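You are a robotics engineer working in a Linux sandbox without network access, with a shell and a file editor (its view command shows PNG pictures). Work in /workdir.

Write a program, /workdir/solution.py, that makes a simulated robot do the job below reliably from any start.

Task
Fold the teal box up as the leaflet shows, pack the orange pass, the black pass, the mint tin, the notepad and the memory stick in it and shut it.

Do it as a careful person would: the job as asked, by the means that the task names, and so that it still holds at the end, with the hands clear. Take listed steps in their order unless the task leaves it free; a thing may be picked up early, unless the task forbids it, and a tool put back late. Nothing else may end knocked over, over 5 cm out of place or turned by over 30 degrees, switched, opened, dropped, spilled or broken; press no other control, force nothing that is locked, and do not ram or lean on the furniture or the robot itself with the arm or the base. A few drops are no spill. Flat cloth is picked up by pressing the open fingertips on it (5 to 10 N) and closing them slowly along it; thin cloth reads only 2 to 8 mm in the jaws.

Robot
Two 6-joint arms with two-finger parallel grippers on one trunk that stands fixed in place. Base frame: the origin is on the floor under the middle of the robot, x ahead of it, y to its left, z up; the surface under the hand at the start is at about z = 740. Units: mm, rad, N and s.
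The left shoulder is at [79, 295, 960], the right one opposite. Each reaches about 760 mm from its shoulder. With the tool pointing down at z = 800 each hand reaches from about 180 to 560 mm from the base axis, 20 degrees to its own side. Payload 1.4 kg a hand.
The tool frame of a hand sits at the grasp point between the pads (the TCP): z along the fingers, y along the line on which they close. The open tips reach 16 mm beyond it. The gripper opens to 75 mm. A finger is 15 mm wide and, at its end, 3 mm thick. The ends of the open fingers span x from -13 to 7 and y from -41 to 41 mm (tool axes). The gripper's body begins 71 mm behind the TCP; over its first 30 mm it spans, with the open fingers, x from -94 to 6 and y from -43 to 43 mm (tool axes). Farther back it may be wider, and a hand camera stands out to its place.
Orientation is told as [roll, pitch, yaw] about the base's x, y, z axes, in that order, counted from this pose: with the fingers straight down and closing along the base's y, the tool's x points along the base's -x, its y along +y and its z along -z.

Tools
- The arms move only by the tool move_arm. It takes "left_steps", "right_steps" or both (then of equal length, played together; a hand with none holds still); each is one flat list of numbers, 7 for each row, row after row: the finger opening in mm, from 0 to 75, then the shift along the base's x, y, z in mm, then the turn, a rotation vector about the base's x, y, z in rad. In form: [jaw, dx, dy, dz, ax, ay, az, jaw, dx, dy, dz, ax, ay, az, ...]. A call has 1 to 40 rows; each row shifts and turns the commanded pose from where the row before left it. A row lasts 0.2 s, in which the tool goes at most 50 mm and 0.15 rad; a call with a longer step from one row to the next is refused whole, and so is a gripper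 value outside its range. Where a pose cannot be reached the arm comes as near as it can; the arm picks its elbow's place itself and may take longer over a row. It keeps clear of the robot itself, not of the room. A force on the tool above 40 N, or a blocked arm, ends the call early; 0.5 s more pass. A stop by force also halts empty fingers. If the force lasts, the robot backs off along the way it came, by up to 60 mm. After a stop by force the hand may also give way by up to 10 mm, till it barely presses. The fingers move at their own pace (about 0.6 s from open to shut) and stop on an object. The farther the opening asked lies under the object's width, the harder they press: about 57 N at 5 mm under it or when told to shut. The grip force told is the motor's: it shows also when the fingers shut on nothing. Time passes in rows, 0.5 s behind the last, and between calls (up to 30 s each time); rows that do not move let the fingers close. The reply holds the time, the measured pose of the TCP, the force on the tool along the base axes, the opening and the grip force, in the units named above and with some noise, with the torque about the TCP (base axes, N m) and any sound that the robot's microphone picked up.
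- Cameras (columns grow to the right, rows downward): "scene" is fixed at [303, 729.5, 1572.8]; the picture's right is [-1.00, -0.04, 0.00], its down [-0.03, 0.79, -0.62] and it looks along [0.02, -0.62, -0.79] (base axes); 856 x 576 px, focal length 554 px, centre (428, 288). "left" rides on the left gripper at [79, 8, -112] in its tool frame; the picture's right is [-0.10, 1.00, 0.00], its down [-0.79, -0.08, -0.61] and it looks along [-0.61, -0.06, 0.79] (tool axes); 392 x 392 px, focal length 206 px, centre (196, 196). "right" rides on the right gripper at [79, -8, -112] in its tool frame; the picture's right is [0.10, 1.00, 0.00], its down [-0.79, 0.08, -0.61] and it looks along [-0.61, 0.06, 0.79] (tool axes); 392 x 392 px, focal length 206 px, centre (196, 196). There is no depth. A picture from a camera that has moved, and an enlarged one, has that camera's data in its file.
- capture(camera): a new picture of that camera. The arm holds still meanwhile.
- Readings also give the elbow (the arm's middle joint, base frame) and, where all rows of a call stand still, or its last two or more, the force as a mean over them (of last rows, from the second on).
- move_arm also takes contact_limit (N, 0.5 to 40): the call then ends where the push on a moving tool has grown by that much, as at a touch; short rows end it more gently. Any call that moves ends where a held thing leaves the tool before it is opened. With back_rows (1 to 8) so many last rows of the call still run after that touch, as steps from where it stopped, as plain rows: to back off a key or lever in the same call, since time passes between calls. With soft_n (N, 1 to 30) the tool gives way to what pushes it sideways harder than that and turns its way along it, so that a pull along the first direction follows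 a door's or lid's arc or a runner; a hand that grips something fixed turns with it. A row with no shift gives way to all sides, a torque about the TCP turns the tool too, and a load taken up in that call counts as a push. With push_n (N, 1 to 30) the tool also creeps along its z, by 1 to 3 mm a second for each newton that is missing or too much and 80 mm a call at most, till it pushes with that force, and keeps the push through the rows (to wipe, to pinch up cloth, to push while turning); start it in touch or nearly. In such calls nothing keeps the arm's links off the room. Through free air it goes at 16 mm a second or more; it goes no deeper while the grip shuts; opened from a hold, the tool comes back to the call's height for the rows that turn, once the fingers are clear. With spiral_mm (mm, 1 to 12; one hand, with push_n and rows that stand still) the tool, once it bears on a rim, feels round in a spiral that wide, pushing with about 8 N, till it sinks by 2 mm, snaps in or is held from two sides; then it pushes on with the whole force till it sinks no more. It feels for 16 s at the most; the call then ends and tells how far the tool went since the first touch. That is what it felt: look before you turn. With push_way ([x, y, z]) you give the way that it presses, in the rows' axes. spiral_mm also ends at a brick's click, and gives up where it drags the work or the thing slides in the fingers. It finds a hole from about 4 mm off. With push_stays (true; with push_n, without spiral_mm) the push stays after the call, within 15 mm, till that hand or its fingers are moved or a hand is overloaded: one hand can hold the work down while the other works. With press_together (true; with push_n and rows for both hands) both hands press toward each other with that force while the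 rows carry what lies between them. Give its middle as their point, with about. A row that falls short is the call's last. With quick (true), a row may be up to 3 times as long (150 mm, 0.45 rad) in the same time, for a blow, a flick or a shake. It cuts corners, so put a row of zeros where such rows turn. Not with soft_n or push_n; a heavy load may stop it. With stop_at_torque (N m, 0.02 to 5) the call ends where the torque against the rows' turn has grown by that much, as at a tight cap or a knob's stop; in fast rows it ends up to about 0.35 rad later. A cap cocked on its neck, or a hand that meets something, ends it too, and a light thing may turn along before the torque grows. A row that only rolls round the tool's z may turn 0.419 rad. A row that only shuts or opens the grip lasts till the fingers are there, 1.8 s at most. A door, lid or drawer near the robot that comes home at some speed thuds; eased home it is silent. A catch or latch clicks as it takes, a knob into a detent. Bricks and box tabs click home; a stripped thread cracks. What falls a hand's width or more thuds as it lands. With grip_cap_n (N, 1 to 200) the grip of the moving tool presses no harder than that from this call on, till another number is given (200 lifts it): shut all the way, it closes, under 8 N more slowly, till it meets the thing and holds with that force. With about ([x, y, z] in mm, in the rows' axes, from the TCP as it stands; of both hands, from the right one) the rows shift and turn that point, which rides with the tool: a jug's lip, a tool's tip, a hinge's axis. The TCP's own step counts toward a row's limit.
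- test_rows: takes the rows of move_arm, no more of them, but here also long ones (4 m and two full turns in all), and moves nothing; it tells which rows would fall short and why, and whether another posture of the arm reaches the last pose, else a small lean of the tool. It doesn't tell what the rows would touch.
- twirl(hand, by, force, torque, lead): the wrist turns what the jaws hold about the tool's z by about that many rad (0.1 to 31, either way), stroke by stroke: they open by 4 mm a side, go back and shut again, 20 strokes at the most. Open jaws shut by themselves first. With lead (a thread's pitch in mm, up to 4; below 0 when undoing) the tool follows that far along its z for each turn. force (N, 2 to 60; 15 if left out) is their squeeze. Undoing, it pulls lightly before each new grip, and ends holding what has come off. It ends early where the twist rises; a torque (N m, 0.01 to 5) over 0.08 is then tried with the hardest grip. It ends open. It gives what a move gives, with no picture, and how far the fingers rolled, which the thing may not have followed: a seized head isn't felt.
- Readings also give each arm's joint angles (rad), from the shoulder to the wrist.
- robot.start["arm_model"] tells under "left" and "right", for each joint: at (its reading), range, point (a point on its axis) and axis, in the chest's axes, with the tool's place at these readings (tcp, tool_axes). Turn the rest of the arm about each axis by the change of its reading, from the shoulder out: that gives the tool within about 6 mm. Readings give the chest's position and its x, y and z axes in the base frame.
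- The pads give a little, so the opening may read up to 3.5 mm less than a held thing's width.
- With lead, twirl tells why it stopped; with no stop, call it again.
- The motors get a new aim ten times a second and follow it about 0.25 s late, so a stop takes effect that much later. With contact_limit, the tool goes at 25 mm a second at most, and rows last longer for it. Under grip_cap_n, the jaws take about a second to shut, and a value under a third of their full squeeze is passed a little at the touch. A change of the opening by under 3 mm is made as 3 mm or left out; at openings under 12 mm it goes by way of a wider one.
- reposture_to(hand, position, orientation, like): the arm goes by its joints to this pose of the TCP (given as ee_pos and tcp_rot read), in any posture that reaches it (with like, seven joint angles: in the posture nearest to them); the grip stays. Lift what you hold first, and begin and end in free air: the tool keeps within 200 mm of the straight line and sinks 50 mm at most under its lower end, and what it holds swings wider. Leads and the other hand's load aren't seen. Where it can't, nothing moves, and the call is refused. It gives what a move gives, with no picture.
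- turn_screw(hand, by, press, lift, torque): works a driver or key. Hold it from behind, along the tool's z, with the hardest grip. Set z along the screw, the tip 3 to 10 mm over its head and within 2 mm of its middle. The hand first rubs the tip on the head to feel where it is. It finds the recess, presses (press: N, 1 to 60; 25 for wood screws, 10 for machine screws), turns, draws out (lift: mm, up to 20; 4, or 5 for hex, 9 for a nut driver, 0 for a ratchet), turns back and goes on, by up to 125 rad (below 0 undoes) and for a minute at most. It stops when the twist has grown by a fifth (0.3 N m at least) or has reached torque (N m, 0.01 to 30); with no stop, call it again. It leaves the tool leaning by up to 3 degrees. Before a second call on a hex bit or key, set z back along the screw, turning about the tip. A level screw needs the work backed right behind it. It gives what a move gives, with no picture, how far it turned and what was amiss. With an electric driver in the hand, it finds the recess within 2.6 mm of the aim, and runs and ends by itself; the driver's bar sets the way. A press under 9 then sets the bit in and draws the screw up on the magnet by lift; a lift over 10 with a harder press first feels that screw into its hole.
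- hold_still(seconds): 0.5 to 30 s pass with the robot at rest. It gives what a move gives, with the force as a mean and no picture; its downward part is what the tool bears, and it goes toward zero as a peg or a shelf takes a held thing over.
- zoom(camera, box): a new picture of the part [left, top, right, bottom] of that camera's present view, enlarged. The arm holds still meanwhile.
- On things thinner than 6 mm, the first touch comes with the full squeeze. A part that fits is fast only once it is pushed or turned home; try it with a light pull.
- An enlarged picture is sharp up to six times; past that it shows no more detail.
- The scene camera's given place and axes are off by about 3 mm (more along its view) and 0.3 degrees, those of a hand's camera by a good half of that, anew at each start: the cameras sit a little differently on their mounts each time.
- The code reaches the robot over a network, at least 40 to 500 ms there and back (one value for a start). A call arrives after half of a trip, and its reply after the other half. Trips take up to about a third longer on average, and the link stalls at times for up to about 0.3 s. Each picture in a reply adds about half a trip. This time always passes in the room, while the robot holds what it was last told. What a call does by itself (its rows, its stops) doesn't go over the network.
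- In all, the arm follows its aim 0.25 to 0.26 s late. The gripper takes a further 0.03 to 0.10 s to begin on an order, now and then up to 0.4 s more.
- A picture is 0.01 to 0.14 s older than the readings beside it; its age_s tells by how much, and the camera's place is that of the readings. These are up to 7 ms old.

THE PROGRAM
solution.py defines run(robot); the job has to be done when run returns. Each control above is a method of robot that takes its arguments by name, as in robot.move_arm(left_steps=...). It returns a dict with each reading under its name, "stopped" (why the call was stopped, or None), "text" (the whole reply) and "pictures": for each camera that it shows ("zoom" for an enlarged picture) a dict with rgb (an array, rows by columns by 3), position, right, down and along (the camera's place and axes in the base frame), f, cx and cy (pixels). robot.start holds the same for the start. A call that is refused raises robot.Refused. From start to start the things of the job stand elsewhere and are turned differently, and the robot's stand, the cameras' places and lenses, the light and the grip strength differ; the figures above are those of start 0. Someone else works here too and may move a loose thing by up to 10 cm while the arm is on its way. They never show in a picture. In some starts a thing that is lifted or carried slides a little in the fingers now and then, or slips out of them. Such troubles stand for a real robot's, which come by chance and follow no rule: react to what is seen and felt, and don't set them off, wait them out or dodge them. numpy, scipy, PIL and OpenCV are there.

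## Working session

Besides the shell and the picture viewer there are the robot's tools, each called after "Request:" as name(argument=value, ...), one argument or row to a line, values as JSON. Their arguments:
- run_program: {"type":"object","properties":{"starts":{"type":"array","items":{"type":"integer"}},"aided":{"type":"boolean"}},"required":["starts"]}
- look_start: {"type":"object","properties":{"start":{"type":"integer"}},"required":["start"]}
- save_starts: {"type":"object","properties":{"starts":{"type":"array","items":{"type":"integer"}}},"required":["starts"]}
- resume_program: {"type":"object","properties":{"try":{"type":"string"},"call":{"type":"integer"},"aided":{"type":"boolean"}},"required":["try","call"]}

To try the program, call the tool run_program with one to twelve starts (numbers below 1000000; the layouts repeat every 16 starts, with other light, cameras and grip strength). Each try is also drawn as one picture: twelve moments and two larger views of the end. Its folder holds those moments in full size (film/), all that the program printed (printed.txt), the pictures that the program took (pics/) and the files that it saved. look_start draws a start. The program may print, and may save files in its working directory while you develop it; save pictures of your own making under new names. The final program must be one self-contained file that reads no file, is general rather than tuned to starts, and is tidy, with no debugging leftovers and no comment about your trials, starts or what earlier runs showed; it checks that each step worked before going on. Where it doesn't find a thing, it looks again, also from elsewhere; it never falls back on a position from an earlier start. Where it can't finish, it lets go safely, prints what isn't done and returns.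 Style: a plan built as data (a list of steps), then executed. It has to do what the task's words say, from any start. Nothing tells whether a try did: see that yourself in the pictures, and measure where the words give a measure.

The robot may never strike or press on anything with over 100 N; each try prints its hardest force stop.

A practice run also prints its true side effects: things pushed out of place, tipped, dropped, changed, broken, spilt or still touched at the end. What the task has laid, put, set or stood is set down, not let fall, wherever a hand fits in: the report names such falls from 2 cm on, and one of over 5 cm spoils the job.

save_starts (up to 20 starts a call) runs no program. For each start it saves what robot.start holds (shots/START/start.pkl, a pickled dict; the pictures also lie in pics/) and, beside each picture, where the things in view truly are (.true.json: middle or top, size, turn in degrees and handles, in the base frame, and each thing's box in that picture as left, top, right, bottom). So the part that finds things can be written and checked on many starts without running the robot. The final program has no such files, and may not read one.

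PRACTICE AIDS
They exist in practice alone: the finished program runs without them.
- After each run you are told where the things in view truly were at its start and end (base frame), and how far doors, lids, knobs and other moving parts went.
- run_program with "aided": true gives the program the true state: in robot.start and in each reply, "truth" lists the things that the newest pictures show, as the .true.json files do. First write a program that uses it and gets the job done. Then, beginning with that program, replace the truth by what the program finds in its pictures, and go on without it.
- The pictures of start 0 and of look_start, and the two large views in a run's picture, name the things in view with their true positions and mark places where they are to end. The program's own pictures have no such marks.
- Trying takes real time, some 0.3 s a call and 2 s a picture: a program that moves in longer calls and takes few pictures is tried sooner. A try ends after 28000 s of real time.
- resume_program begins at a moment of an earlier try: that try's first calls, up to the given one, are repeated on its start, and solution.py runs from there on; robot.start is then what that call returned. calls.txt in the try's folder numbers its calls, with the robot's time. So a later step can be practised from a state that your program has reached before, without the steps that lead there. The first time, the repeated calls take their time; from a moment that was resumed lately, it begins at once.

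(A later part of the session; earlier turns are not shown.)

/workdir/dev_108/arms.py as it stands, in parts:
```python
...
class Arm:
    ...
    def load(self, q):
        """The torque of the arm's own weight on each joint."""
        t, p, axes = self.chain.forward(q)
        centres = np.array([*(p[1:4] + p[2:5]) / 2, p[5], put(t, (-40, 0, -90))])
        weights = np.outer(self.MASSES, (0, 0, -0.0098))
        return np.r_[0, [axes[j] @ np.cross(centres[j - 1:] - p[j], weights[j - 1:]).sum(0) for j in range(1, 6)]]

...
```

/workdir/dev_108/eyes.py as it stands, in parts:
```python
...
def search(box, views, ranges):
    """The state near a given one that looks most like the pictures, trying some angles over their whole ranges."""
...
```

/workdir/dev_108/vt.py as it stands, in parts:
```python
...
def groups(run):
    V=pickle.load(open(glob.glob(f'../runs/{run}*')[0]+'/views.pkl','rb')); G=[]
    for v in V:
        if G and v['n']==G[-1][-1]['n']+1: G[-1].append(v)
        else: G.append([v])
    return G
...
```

```bash
cd /workdir/dev; cat fin.py; cat > corr.py <<'EOF'
import pickle,glob,re,os
rows=[]
for run in ('089','091','101','104','105','108','111'):
  for d in sorted(glob.glob(f'/workdir/runs/{run}_start*')):
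    try: L=pickle.load(open(d+'/calls.pkl','rb')); s=open(d+'/log.txt').read()
    except Exception as e: continue
    if 'Shut lid' not in s or 'Fold lid flap' not in s: continue
    last={}
    for n,name,kw,r in L:
        for t in r.get('truth') or []: last[t['name']]=t
    f=s[s.index('Fold lid flap'):]; f=f[:f.index('STEP')]
    bends=re.findall(r'bend \S+ (\S+)',f); rest=re.findall(r'Fl(\d+)~\d+\((\d+)\)',f)
    sh=s[s.index('Shut lid'):]
    g=lambda k: last['teal box '+k]['now']
    sw=re.search(r'swing .*Lw(\d+) Rw(\d+) Fl(\d+)',sh)
    rows.append((int(rest[-1][1]),int(rest[-1][0]),bends,sw and sw.groups(),g('lid'),g('lid flap'),g('wall top'),g('left lid wing'),g('right lid wing'),sh.count(' more'),sh.count('swing'),os.path.basename(d)))
for r in sorted(rows,key=lambda r:r[:2]): print(*r)
EOF
python3 corr.py | tr -d "'[](),"
```

```text
import sys,glob,pickle
for d in sorted(glob.glob(f'/workdir/runs/{sys.argv[1]}*'),key=lambda d:int(d.split('start')[1])):
    try: log=pickle.load(open(d+'/calls.pkl','rb'))
    except Exception as e: print(d,e); continue
    last={}
    for n,name,kw,r in log:
        for t in r.get('truth') or []: last[t['name']]=(n,t)
    N=log[-1][0]
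    g=lambda s:(f"{last['teal box '+s][1]['now']:.1f}@{last['teal box '+s][0]-N}")
    print(d.split('start')[1],'lid',g('lid'),'z',last['teal box lid'][1]['centre'][2],'B',g('back wall'),'flap',g('lid flap'),'z',last['teal box lid flap'][1]['centre'][2],'T',g('wall top'))
68 70  90 94 68 51.2 -4.5 90.6 81.4 93.7 4 6 091_start109
69 70  90 91 69 94.4 85.4 90.2 90.4 91.2 0 1 091_start71
76 75 128.8 91 95 76 94.3 85.6 90.3 90.6 95.3 0 1 091_start72
76 77 129.0 95 90 70 92.1 87.6 91.5 95.2 90.2 4 1 108_start330
77 78 130.5 91 93 77 93.8 86.0 89.8 90.6 93.1 0 1 091_start77
77 78 130.8 None 93.5 86.3 90.6 90.9 91.3 0 1 101_start90
77 78 130.5 90 94 77 93.0 86.8 90.2 89.7 94.1 0 1 101_start94
77 78 129.5 95 90 72 92.1 87.6 90.1 94.7 89.5 0 1 108_start314
78 78 131.1 91 92 77 94.1 85.7 85.2 91.2 92.3 4 2 089_start63
78 78 132.2 90 94 78 93.7 86.2 90.0 90.4 94.2 3 1 089_start68
78 78 132.3 90 94 78 93.6 86.3 89.9 90.2 93.8 0 1 091_start61
78 78 131.3 91 95 78 93.9 86.0 90.3 90.8 94.8 0 1 101_start95
78 78 131.7 91 92 63 93.6 86.2 90.0 90.9 92.3 5 1 111_start342
78 79 132.1 90 93 78 92.8 87.0 90.0 90.4 93.4 0 1 089_start64
78 79 131.9 91 91 78 92.8 87.0 90.2 91.2 91.3 0 1 101_start82
78 79 132.4 90 91 78 94.1 85.8 90.9 90.2 90.9 0 1 101_start85
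78 79 131.7 None 92.2 87.5 89.3 90.9 94.4 4 1 111_start345
78 80 132.4 90 92 78 93.3 86.6 90.5 90.0 92.2 0 1 089_start65
79 78 133.6 96 91 79 93.7 86.1 91.1 95.5 91.3 0 1 089_start74
79 78 134.2 91 95 73 93.1 86.8 90.2 91.0 94.9 0 1 105_start303
79 79 133.3 90 93 79 93.7 86.1 90.5 90.1 93.2 0 1 089_start59
79 79 133.0 90 95 79 93.8 86.1 90.2 90.0 94.6 0 1 101_start88
79 79 133.4 91 90 79 93.4 86.5 90.5 90.8 89.9 0 1 105_start307
79 80 133.0 None 94.1 85.7 90.3 90.3 93.1 0 1 089_start56
79 80 133.3 90 92 79 93.9 85.9 88.3 90.0 91.5 0 1 089_start70
79 80 133.9 None 94.1 85.7 90.1 90.9 92.3 0 1 091_start116
79 80 133.9 91 93 79 93.9 85.9 90.2 90.9 93.2 0 1 101_start81
79 80 133.4 90 94 69 92.6 87.1 91.0 90.4 94.1 0 1 105_start304
79 80 132.8 92 95 79 94.1 85.7 90.6 91.4 94.6 0 1 111_start359
79 81 134.1 None 92.5 87.4 89.7 90.5 92.0 0 1 108_start313
79 82 133.9 92 92 65 92.0 87.7 90.0 91.7 91.9 4 1 108_start324
80 76 135.0 91 92 76 91.5 88.2 89.1 90.8 91.9 0 1 105_start309
80 79 134.8 91 94 80 93.4 86.4 90.6 90.8 94.0 0 1 111_start343
80 80 134.6 91 94 80 94.2 85.6 90.3 90.8 93.8 0 1 089_start76
80 80 135.2 None 93.5 86.3 90.6 90.7 93.1 0 1 091_start73
80 80 135.5 91 92 80 94.1 85.8 89.4 91.1 91.9 0 1 091_start79
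80 80 134.9 91 94 69 93.0 86.9 89.8 90.8 93.7 5 1 105_start308
80 80 134.5 89 90 80 93.0 86.9 90.2 89.1 89.7 0 1 105_start311
80 80 134.3 90 88 65 92.1 87.6 90.1 90.3 88.2 2 1 111_start340
80 80 134.7 91 94 65 93.6 86.2 90.3 91.0 94.5 5 1 111_start358
80 81 135.6 90 92 80 92.5 87.3 88.2 90.1 91.8 0 1 089_start66
80 81 135.9 91 94 80 92.8 87.0 88.8 90.6 94.4 0 1 091_start69
80 81 134.3 91 94 80 93.5 86.4 90.1 91.0 94.0 0 1 091_start75
80 81 135.7 91 91 80 93.1 86.7 90.0 90.9 91.1 0 1 101_start80
80 81 135.3 88 93 80 92.9 87.0 88.6 88.1 93.3 0 1 101_start84
80 81 135.4 90 94 81 92.5 87.3 93.2 90.5 94.3 0 1 105_start300
80 81 134.6 90 94 80 93.6 86.2 90.0 90.4 94.5 0 1 111_start361
80 106 134.8 91 91 80 93.8 86.0 89.9 91.0 91.3 0 1 101_start86
81 78 136.2 90 92 81 91.4 88.3 91.4 90.5 92.2 0 1 091_start67
81 80 135.9 91 93 80 91.3 88.3 90.3 91.3 93.1 0 1 105_start302
81 80 136.1 91 93 68 94.3 85.5 90.5 91.3 93.3 3 1 108_start317
81 81 136.7 91 96 81 93.3 86.6 92.2 90.7 95.9 0 1 108_start334
81 81 136.5 91 94 74 92.6 87.2 90.3 90.6 93.9 0 1 111_start366
81 82 136.9 None 93.2 86.7 92.3 90.7 94.7 0 1 091_start103
81 82 135.9 91 92 80 94.2 85.7 90.2 90.8 92.4 0 1 101_start92
81 82 136.6 90 95 81 93.1 86.7 89.7 89.6 95.0 0 1 111_start350
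81 83 136.8 91 93 81 93.6 86.3 89.5 91.0 93.4 0 1 108_start315
81 83 136.2 96 92 72 93.7 86.1 90.4 95.4 91.6 0 1 111_start362
81 84 136.1 91 91 76 93.3 86.5 89.8 90.6 91.4 0 1 108_start316
82 80 139.0 91 94 82 94.0 85.8 89.8 90.8 94.4 0 1 101_start83
82 81 137.6 91 92 76 93.2 86.7 90.0 91.2 92.3 0 1 105_start306
82 81 138.4 None 92.3 87.4 90.2 90.4 94.6 0 1 108_start318
82 82 137.3 90 95 82 92.5 87.4 90.1 89.9 95.0 0 1 105_start305
82 83 138.7 90 92 83 93.5 86.3 90.4 89.5 92.2 0 1 105_start310
82 83 139.0 None 93.2 86.7 92.0 91.1 92.2 0 1 108_start214
82 83 137.9 90 93 82 94.1 85.7 90.9 90.1 93.2 0 1 108_start312
82 83 138.6 91 97 70 91.4 88.3 90.6 91.1 97.1 3 1 111_start356
83 82 139.4 90 95 82 91.6 88.1 90.5 90.4 94.6 0 1 089_start78
83 84 139.5 97 90 71 88.3 90.4 90.2 97.1 90.4 0 1 111_start346
84 85 140.8 90 94 84 93.4 86.5 90.4 90.5 94.0 0 1 108_start326
```

```bash
cd /workdir/dev; cat > flp.py <<'EOF'
import pickle,glob,re,os
for run in ('105','108','111'):
  for d in sorted(glob.glob(f'/workdir/runs/{run}_start*')):
    L=pickle.load(open(d+'/calls.pkl','rb')); s=open(d+'/log.txt').read()
    st={int(k):int(n) for n,k in re.findall(r'\[(\d+)\] STEP (\d+)',s)}
    if 37 not in st: continue
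    tr=[(n,t['now']) for n,name,kw,r in L for t in r.get('truth') or [] if t['name']=='teal box lid flap']
    at=lambda n:[a for k,a in tr if k<=n][-1]
    vals=[at(st[k]) for k in (23,25,26,27,28,29,30,31,32,37)]
    if vals[0]-vals[-1]>2:
        sb=s[s.index('STEP 26'):s.index('STEP 27')]
        print(os.path.basename(d),*[round(v) for v in vals],'min',min(a for k,a in tr if st[25]<k<st[37]),re.findall(r'settle (.*)',sb)[-1],re.findall(r'stood (.*)',sb)[-1])
EOF
python3 flp.py; grep -h stood ../runs/111_start{343,359,361}/log.txt;  for s in 343 359 361; do sed -n '/STEP 26/,/STEP 27/p' ../runs/111_start$s/log.txt | grep settle; done
```

```text
105_start303 79 79 79 73 73 73 73 73 73 73 min 72.9 [0.97] l(-90, 32, 0, 0) r(-60, -35, 0, 0, 0)  [369.0, -65.0] t0 pz[365.0, 26.0, 794.0] Lid10 Lw91 Rw95 Fl73 T90 [ 3. -0.  3.]
105_start304 79 79 79 69 69 69 69 69 69 69 min 69.2 [0.92] l(-90, 32, 0, 40) r(-60, -35, 0, 0, 0)  [381.0, -46.0] t0 pz[381.0, 46.0, 794.0] Lid12 Lw90 Fl69 T91 [ 0.  0. -1.]
105_start306 82 82 82 76 76 76 76 76 76 76 min 75.5 [0.92] l(-90, 32, 0, 40) r(-60, -35, 0, 0, 0)  [368.0, -78.0] t0 pz[364.0, 13.0, 794.0] Lid10 Lw91 Fl76 T90 [ 0. -1.  4.]
105_start308 80 80 80 69 69 69 69 69 69 69 min 69.0 [0.7] l(-90, 32, -18, 40) r(0, -35, 45, 18, 45)  [398.0, -41.0] t0 pz[433.0, 46.0, 794.0] Lid7 Lw91 Fl69 T90 [ -6. -11.  -1.]
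105_start309 80 80 80 76 76 76 76 76 76 76 min 75.7 [0.98] l(-90, 32, 0, 0) r(-60, -35, 0, 0, 0)  [395.0, -72.0] t0 pz[396.0, 19.0, 794.0] Lid9 Lw91 Rw92 Fl76 T89 [ 2. -1. -2.]
108_start314 77 77 77 72 72 72 72 72 72 72 min 72.3 [1.0] r(90, 32, 0, 0) l(60, -35, 180, 0, 0)  [356.0, 90.0] t0 pz[353.0, -1.0, 794.0] Lid11 Lw95 Fl72 T90 [-1.  2. -2.]
108_start316 81 81 81 76 76 76 76 76 76 76 min 75.9 [1.0] l(-90, 32, 0, 0) r(-60, -35, 0, 0, 0)  [357.0, -121.0] t0 pz[359.0, -30.0, 794.0] Lid10 Lw91 Rw91 Fl76 T90 [ 1. -1.  2.]
108_start317 81 81 81 68 68 68 68 68 68 68 min 68.2 [0.96] l(-90, 32, 0, 0) r(-60, -35, 0, 0, 0)  [362.0, -72.0] t0 pz[362.0, 19.0, 794.0] Lid12 Lw91 Rw93 Fl68 T90 [-3. -0.  4.]
108_start324 79 79 79 64 64 64 64 64 64 64 min 56.9 [0.88] l(-90, 32, 0, 40) r(0, -35, 0, 18, 0)  [394.0, -33.0] t0 pz[405.0, 58.0, 795.0] Lid6 Lw92 Fl57 T90 [ -4. -10.   1.]
108_start330 76 76 76 70 70 70 70 70 70 70 min 70.3 [1.0] r(90, 32, 0, 0) l(60, -35, 180, 0, 0)  [358.0, 92.0] t0 pz[355.0, 1.0, 794.0] Lid12 Lw95 Fl70 T92 [ 0. 12.  4.]
111_start340 80 80 80 65 65 65 65 65 65 65 min 60.9 [0.7] l(-90, 32, -18, 40) r(0, -35, 45, 18, 45)  [415.0, -24.0] t0 pz[447.0, 62.0, 794.0] Lid7 Lw90 Fl61 T90 [-6. -9.  4.]
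111_start342 78 78 78 63 63 63 63 63 63 63 min 56.4 [0.66] l(-90, 32, -18, 40) r(0, -35, 45, 18, 45)  [395.0, -9.0] t0 pz[429.0, 77.0, 794.0] Lid6 Lw91 Fl56 T90 [ -5. -11.   4.]
111_start345 78 78 78 67 67 67 67 67 67 67 min 67.0 [0.77] l(-90, 32, -18, 0) r(0, -35, 45, 18, 45)  [384.0, -47.0] t0 pz[402.0, 45.0, 794.0] Lid8 Lw91 Fl67 T89 [ -4. -10.  -1.]
111_start346 83 83 82 71 71 71 71 71 71 71 min 71.2 [0.99] r(90, 32, 0, 0) l(60, -35, 180, 0, 0)  [357.0, 85.0] t0 pz[354.0, -6.0, 794.0] Lid11 Lw97 Rw90 Fl71 T90 [ 1. -0.  2.]
111_start356 82 82 82 70 70 70 70 70 70 70 min 70.5 [0.88] l(-90, 32, 0, 40) r(0, -35, 0, 18, 0)  [412.0, -30.0] t0 pz[419.0, 62.0, 794.0] Lid6 Lw91 Fl71 T91 [ -5. -12.  -0.]
111_start358 80 80 80 65 65 65 65 65 65 65 min 64.9 [0.7] l(-90, 32, -18, 40) r(0, -35, 45, 18, 45)  [394.0, -14.0] t0 pz[427.0, 73.0, 794.0] Lid6 Lw91 Fl65 T90 [ -8. -11.   3.]
111_start362 81 81 80 72 72 72 72 72 72 72 min 72.5 [0.92] r(90, 32, 0, -40) l(60, -35, 180, 0, 0)  [350.0, 89.0] t0 pz[348.0, -2.0, 794.0] Lid11 Rw92 Fl72 T90 [-3.  2.  2.]
111_start366 81 81 81 74 74 74 74 74 74 74 min 73.6 [0.62] l(-90, 32, -18, 40) r(-60, -35, 0, 0, 0)  [419.0, 41.0] t0 pz[441.0, 130.0, 795.0] Lid9 Lw91 Fl74 T90 [ 1. -3.  4.]
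[607]   stood [357.0, -57.0] t0 pz[376.0, 36.0, 794.0] Lid9 Lw91 Fl80 T91 [-0. -0.  3.]
[557]   stood [401.0, -39.0] t0 pz[401.0, 54.0, 794.0] Lid8 Rw95 Fl79 T91 [-4. -9.  0.]
[652]   stood [357.0, -62.0] t0 pz[363.0, 30.0, 794.0] Lid8 Rw94 Fl80 T90 [-2. -9.  4.]
[598]  settle [0.92] l(-90, 32, 0, 40) r(-60, -35, 0, 0, 0) 
[548]  settle [0.96] l(-90, 32, 0, 0) r(0, -35, 45, 18, 45) 
[643]  settle [0.96] l(-90, 32, 0, 0) r(0, -35, 45, 18, 45) 
```

```bash
cd /workdir; ls; wc -l dev/*.py | tail -60; wc -l solution.py solution_109.py
```

```text
__pycache__
dev
dev_089
dev_091
dev_101
dev_102
dev_104
dev_105
dev_107
dev_108
dev_mid
dev_old
pics
runs
shots
solution.py
solution_102.py
solution_107.py
solution_109.py
start0
   227 dev/arms.py
    93 dev/box.py
    14 dev/calls.py
    17 dev/corr.py
    39 dev/dry.py
    13 dev/dry_back.py
     8 dev/ed.py
    10 dev/ends.py
    12 dev/exp.py
    44 dev/exp_070_tuck.py
    12 dev/exp_base.py
   214 dev/eyes.py
     8 dev/fb.py
    10 dev/fin.py
    39 dev/final.py
    12 dev/flp.py
   181 dev/geo.py
   101 dev/harness.py
    24 dev/lay.py
    18 dev/load.py
   190 dev/look.py
    14 dev/maps.py
   204 dev/moves.py
    20 dev/packed.py
    13 dev/pics.py
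    15 dev/pv.py
     7 dev/res.py
   129 dev/room.py
     5 dev/setmain.py
     9 dev/sheet.py
    18 dev/sm.py
    93 dev/survey.py
    13 dev/t.py
    30 dev/tb.py
    12 dev/tb2.py
    78 dev/things.py
    17 dev/tools.py
    12 dev/tr.py
     6 dev/tx.py
    52 dev/vt.py
    11 dev/vw.py
   193 dev/ways.py
   766 dev/work.py
  3003 total
  2481 solution.py
  2317 solution_109.py
  4798 total
```

```bash
cd /workdir; diff -u dev_108/work.py dev/work.py; for f in geo arms box room moves eyes survey things look ways; do diff -q dev_108/$f.py dev/$f.py; done
```

```text
--- dev_108/work.py	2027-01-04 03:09:17.747037267 +0000
+++ dev/work.py	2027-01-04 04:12:14.664511277 +0000
@@ -658,6 +658,35 @@
         return False
 
 
+class SetBack(Step):
+    """One hand pushes the shut box by its near side till all of it stands on the table."""
+    result, ranges, tries = {}, Shut.ranges, 3
+
+    def lack(self, room):
+        return room.edge - room.box.corners()[..., 0].min() - self.enough
+
+    def ways(self, box, room):
+        facing, strokes = room.box.frame[0, 0], []
+        side = "left side" if facing > 0 else "right side"
+        inward = -box.creases[side][:3, 0]
+        shift = inward * min((self.lack(room) + 25) / abs(facing), 120)
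+        after = Box(pose(shift) @ box.frame, box.angles)
+        for how in grid((-120, -90, -60, -30, 30, 60, 90, 120), (-14, -4, 6, 16), (-15, 0, 15)):
+            yaw, lean, tilt = how
+            r = leaning(box.creases[side], yaw, -lean, tilt)
+            met = Point(touching(box, side, r, put(box.poses[side], (28, 0, 0)), -inward), FREE, 5, box)
+            first, last = met.clear(-15 * inward), met.clear(shift, 5)._replace(box=after)
+            back = last.clear(-15 * inward, 8)
+            strokes.append(Stroke(0, NAMES, (16 - lean + abs(tilt)) / 150, how, come=[first.hover(100), first],
+                                  push=[met, last], leave=[back, back.hover(100)]))
+        return Ways(strokes), None
+
+    def do(self, job):
+        (work,) = job.approach(self)
+        job.hands.follow(work.hand, work.come + work.push + work.leave)
+        self.check(job, self.result)
+
+
 PACKING = [
     Pack("orange pass", place=(-55, -21), yaw=0),
     Pack("black pass", place=(55, -21), yaw=0),
@@ -695,6 +724,8 @@
     *PACKING,
     *PACKING,
     Shut("lid", enough=174),
+    SetBack("box", enough=12),
+    Shut("lid", enough=170),
 ]
 
 
```

```bash
cd /workdir/dev; sed -n 1,260p work.py
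```

```text
# ---------------------------------------------------------------- getting the box and the hands ready

class Job:
    """The robot at its table."""

    def __init__(self, robot):
        self.body, self.room = Body(robot), Room(Box(HOME))
        self.hands = Hands(self.body, self.room)
        self.eyes = Eyes(self.hands)
        self.content, self.doubted = 0.0, HOME
        self.done, self.ahead, self.chosen, self.failed = [], [], [], []

    def settle(self, step):
        """The best strokes for a step. Where the arms lack room for it or for those ahead, the box is slid first."""
        for slides_left in range(4, -1, -1):
            box, tasks = Box(HOME, self.room.box.angles), []
            for coming in {id(coming): coming for coming in [step] + self.ahead}.values():
                tasks.append(coming.ways(box, self.room))
                box = box.folded(coming.result)
            for ways in filter(None, tasks[0]):
                ways.dislikes += [0.4 * self.failed.count(stroke.how) for stroke in ways.strokes]
            here = [self.hands.best(*task, self.room.box.frame @ inv(HOME)) for task in tasks]
            score = min(map(score_of, here)) if self.room.safe(self.room.box.frame) > 0 else -1
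            flat = self.room.box.angles["back wall"] < 6
            frame = self.better_place(tasks, score) if score < self.content and slides_left and flat else None
            say(" settle", np.round([h[0] for h in here], 2).tolist(), *[f"{s.hand[0]}{s.how}" for s in here[0][1]], "" if frame is None else xyyaw(frame))
            if frame is None:
                break
            self.slide(frame)
            self.content = 0.08 * slides_left
        if not here[0][1]:
            raise Trouble("the arms have no room")
        self.content, self.ahead, self.chosen = min(here[0][0] - 0.15, 0.3), [], [stroke.how for stroke in here[0][1]]
        return here[0][1]

    def path_to(self, frame):
        """The box's states on its way to a frame."""
        box, middle = self.room.box, pose((0, 110, 0))
        return [box] + [Box(step @ inv(middle), box.angles) for step in between(box.frame @ middle, frame @ middle, 40, 0.2, 2)]

    def better_place(self, tasks, score):
        """The frame at which the box best suits some tasks, if getting it there is worth it."""
        room, hands, options = self.room, self.hands, []
        square = np.pi * np.round(yaw_of(room.box.frame) / np.pi)
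        things = {name: footprint(name, frame) for name, frame in room.things.items() if frame[2, 3] == TABLE}
        for x, y, yaw in grid(range(335, 520, 20), range(-180, 181, 30), np.radians((-20, -10, 0, 10, 20))):
            frame = flat_pose(x, y, square + yaw)
            if room.safe(frame) > 20 and distance(room.box.frame, frame, 0) < 220 and distance(room.box.frame, frame) > 10:
                near = [name for name, points in things.items() if room.box.distances(put(room.box.frame @ inv(frame), points)).min() < 16]
                cost = 0.06 + distance(room.box.frame, frame, 250) / 1000 + 0.2 * len(near)
                options += [(1 - cost, cost, frame)] * ("leaflet" not in near)
        for ways in filter(None, sum(tasks, ())):
            options = [(min(hope, hands.hope(ways, frame @ inv(HOME)) - cost), cost, frame) for hope, cost, frame in options]
            options = [option for option in options if option[0] > max(score, -0.4)]
        best = (score, None)
        for k, (hope, cost, frame) in enumerate(sorted(options, key=score_of, reverse=True)):
            if hope < best[0] + 0.05 or k >= (16 if best[0] > 0.2 else 150):
                break
            cleared = room.in_the_way(self.path_to(frame)[1:])
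            for task in tasks:
                if hope > best[0] + 0.05:
                    hope = min(hope, hands.best(*task, frame @ inv(HOME), cleared)[0] - cost)
            if hope > best[0] + 0.05 and all(self.free_spots(name, self.path_to(frame)) for name in cleared):
                best = (hope, frame)
        return best[1]

    def slide(self, frame):
        """Slides the box to a frame, with one hand pressed on its floor and the other on its lid."""
        hands = self.hands
        for name in self.room.in_the_way(self.path_to(frame)[1:]):
            self.eyes.inspect(name)
            self.bring(name, self.path_to(frame))
        boxes = self.path_to(frame)
        score, pair = hands.best(presses("lid", grid((-60, 0, 60), (200, 275)), boxes, 9, 4),
                                 presses("floor", grid((-55, 0, 55), (-45, 10)), boxes, 9, 4), np.eye(4))
        say(" slide", round(score, 2), *[f"{s.hand[0]}{s.how}" for s in pair])
        if not pair or self.room.in_the_way(boxes[1:], 3):
            raise Trouble("the hands can't slide the box")
        hands.arrive({s.hand: s.come[0].pose for s in pair}, dict.fromkeys(HANDS, 0))
        hands.together({s.hand: s.press[0].landing() for s in pair})
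        for k in [*range(1, len(boxes)), -1, -1, -1]:
            ends = {s.hand: (hands.arm[s.hand].goal, s.press[k].pose) for s in pair}
            rows = max(distance(*poses, 0) for poses in ends.values()) // 8 + 1
            if k > 0 or max(np.hypot(*hands.lag(hand)[:2]) for hand in HANDS) > 4:
                for hand, arm in hands.arm.items():
                    arm.trim[:2] += np.clip(0.8 * hands.lag(hand)[:2], -10, 10)
                hands.together({s.hand: [s.press[k]._replace(pose=p, pace=12) for p in between(*ends[s.hand], 99, 9, rows)] for s in pair})
        for arm in hands.arm.values():
            arm.trim = np.zeros(6)
        hands.together({s.hand: [s.press[-1]._replace(push=s.press[0].push)] * 2 + s.press[-1].lifting() + [s.press[-1].hover(85)] for s in pair})
        self.room.box = boxes[-1]
        self.eyes.see()

    def approach(self, step):
        """Takes the hands over the start of a step's strokes, and gives the strokes as aimed by a look from there."""
        strokes = self.settle(step)
        for _ in range(3):
            planned, goals = self.room.box, {s.hand: s.come[0].pose for s in strokes}
            far = lambda: max(distance(self.hands.arm[s.hand].goal, goals[s.hand]) for s in strokes) > 60
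            unseen = far()
            self.hands.only(goals, {s.hand: s.jaw for s in strokes})
            if unseen:
                self.eyes.see()
            if np.abs(self.room.box.corners() - planned.corners()).max() > 14:
                strokes = self.settle(step)
            elif not far():
                break
        self.hands.only({s.hand: s.come[0].pose for s in strokes}, {s.hand: s.jaw for s in strokes})
        return [s.placed(s.hand, self.eyes.move_for(s.hand)) for s in strokes]

    def take_hold(self, step):
        """Has one hand hold the box and takes the other to its work."""
        work, hold = self.approach(step)
        point = hold.press[0]
        if hold.jaw:
            shut = point._replace(jaw=1)
            self.hands.follow(hold.hand, hold.come + [point.clear(FREE, 10)] * 2 + [shut.clear(FREE)] * 6 + [shut], grip_cap_n=20)
        else:
            self.hands.follow(hold.hand, hold.come + point.landing())
        self.hands.follow(work.hand, work.come)
        return work, hold

    def let_go(self, work, hold):
        self.hands.relax(work.hand, work.leave)
        point = hold.press[0]
        self.hands.relax(hold.hand, ([point.clear(FREE)._replace(jaw=hold.jaw)] * 4 if hold.jaw else point.lifting()) + hold.come)

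    def suited(self, name, frames, boxes, least):
        """The best of some frames for a thing, in easy reach and clear of the box in some states, each with a dislike."""
        room, spots = self.room, []
        for frame in frames:
            points = footprint(name, frame)
            others = min(off_block(points, thing, SIZES[other]).min() for other, thing in room.things.items() if other != name)
            from_box = min(box.distances(points).min() for box in boxes)
            if min(others, from_box) > least and frame[0, 3] >= max(room.edge + 40, 260) and room.span[0] <= frame[1, 3] <= room.span[1]:
                spots.append((frame, (max(130 - from_box, 0) + max(50 - others, 0) + max(stretch(frame) - 490, 0)) / 150 + abs(frame[0, 3] - 400) / 700))
        return sorted(spots, key=lambda spot: spot[1])[:5]

    def free_spots(self, name, boxes):
        """Frames on the table to which a thing may be carried, each with a dislike."""
        now = self.room.things[name]
        arm = self.hands.arm[nearer(now[:3, 3])]
        places = grid(range(270, 565, 25), arm.side * np.arange(max(np.multiply(self.room.span, arm.side)), 150, -35))
        spots = []
        for turn in (0, -0.6, 0.6, np.pi / 2):
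            frames = [flat_pose(*place, yaw_of(now) + turn + np.radians(bearing(arm, place) - bearing(arm, now[:, 3]))) for place in places]
            spots += [(frame, dislike + abs(turn) / 5) for frame, dislike in self.suited(name, [f for f in frames if stretch(f) < 520], boxes, 20)]
        return spots

    def bring(self, name, boxes=None):
        """Puts a thing where it is easy to take, clear of the box; one that no hand can grip is drawn along the table."""
        hands, room, frame = self.hands, self.room, self.room.things[name]
        boxes = boxes or [room.box.folded({"back wall": 0, "lid": 0})]
        if not self.carry(name, self.free_spots(name, boxes)) and frame[2, 3] == TABLE:
            goals = self.suited(name, [pose(80 * rot(turn * UP)[:, 0]) @ frame for turn in np.radians(range(0, 360, 30))], boxes, 8)[:3]
            heading = bearing(hands.arm[nearer(frame[:3, 3])], frame[:, 3])
            for work in hands.best(drags(room.box, name, frame, heading, goals), None, np.eye(4))[1] if goals else ():
                say(" drag", name, work.how)
                hands.only({work.hand: work.come[0].pose}, {work.hand: 0})
                top, end = work.press
                hands.follow(work.hand, top.landing() + [end] + end.lifting() + [end.hover()])
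                room.things[name] = pose(gap(top.pose, end.pose)[:3] * (1, 1, 0)) @ frame

    def carry(self, name, goals):
        """Carries a thing to one of some frames. Tells whether a hand had room for that."""
        hands, room, eyes = self.hands, self.room, self.eyes
        packed = {other: frame for other, frame in room.things.items() if frame[2, 3] > TABLE and other != name}
        ways = carries(room.box, name, room.things[name], goals, packed.items()) if goals else None
        strokes = hands.best(ways, None, np.eye(4), packed)[1] if ways else []
        if not strokes:
            return False
        (work,) = strokes
        hand, arm, (_, goal) = work.hand, hands.arm[work.hand], work.how
        say(" carry", name, hand, work.how[0], "lean", np.degrees(np.arccos(-work.take[0].pose[2, 2])).round(), xyyaw(goal).round())
        take, up = self.pick(name, work)
        width, lay, over, other = arm.width, work.lay[0], work.over[0], hands.arm[OTHER[hand]]
        load = put(inv(take.pose), footprint(name, room.things[name]))
        path = hands.route(hand, up.pose, over.pose, width, balls(other, other.goal, 75)[0], load, [name])[1]
        if self.body.move({hand: [up._replace(pace=8)] + [Point(step, pace=25) for step in path] + [over]}):
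            self.body.anchor(hand)
            lay, over, goal = take, up, room.things[name]
        elif goal[2, 3] > TABLE:
            planned = room.box.frame
            eyes.see(visits=0)
            goal, lay = room.box.frame @ inv(planned) @ goal, lay.placed(eyes.move_for(hand, planned))
        hands.follow(hand, [over, lay.clear(24 * UP, 10)])
        arm.trim[:2] += np.clip(hands.lag(hand)[:2], -4, 4)
        hands.follow(hand, [lay.clear(9 * UP, 6), lay._replace(pace=3), lay])
        if arm.width < width - 9:
            raise Trouble(f"the {name} slipped out")
        room.things[name] = goal
        room.laid.add(name)
        lay = lay.clear(-UP * min(hands.lag(hand)[2] + 1, 0))
        hands.follow(hand, [lay] + [lay._replace(jaw=arm.width + 8)] * 4)
        hands.follow(hand, [lay.clear(20 * UP, 6), over, over.hover(95)._replace(jaw=75)])
        view = eyes.take(hand)
        for other in packed:
            eyes.spot(other, view)
        if not eyes.spot(name, view):
            eyes.inspect(name)
        return True

    def pick(self, name, work):
        """Grips a thing after a last look at it. Gives the point of the grip, and one above it."""
        hands, room, (width, _) = self.hands, self.room, work.how
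        planned = room.things[name]
        hands.only({work.hand: work.come[0].pose}, {work.hand: 75})
        likeness = self.eyes.spot(name, self.eyes.take(work.hand), 0.5)
        seen = min((room.things[name] @ pose(r=rot(half * UP)) for half in (0, np.pi)), key=lambda frame: distance(frame, planned))
        stayed = distance(seen, planned, 50) < 15
        if likeness < 0.8:
            # A poor match can only confirm the place; failing that, it takes two close looks that agree.
            stayed = likeness and distance(seen, planned, 0) < 10 or distance(self.doubted, planned, 0) < 10
            seen = self.doubted = room.things[name] = planned
        if not stayed:
            raise Trouble(f"the {name} may have moved")
        take, up = (point.placed(seen @ inv(planned)) for point in work.take + work.come)
        wide = min(width + (10 if seen[2, 3] > TABLE else 24), 75)
        room.laid.discard(name)
        hands.follow(work.hand, [point._replace(jaw=wide) for point in (up, up, take.clear(22 * UP), take.clear(FREE, 4), take.clear(FREE))])
        hands.follow(work.hand, [take.clear(FREE)._replace(jaw=0)] * 7, grip_cap_n=10)
        say("  grip", hands.arm[work.hand].width, hands.lag(work.hand).round())
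        held, (_, breadth, height) = hands.arm[work.hand].width, SIZES[name]
        fits_on_its_side = abs(held - height) < 2 and breadth < 40
        if abs(held - width) > 7 and not fits_on_its_side:
            raise Trouble(f"the {name} isn't gripped as meant")
        return take, up if seen[2, 3] > TABLE else take.hover(36)


# ---------------------------------------------------------------- the steps

@dataclass
class Step:
    """Something to do to a part of the box, or to a thing. Ahead counts the later steps that the box's place should suit too."""
    name: str
    peak: float = 0
    enough: float = 0
    ahead: int = 0
    tries = 6

    @property
    def names(self):
        return FRONT[1:] if self.name == "wall top" else (self.name,)

    @property
    def result(self):
        return dict.fromkeys(self.names, (rest_after(self.peak) + 4) / len(self.names))

    @property
    def ranges(self):
        return {self.names: (0, rest_after(self.peak) + 16)}

    def lack(self, room):
        """By how much the step falls short of being done."""
        return self.enough - sum(room.box.angles[name] for name in self.names)

    def check(self, job, expected):
        job.room.box = job.room.box.folded(expected)
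```

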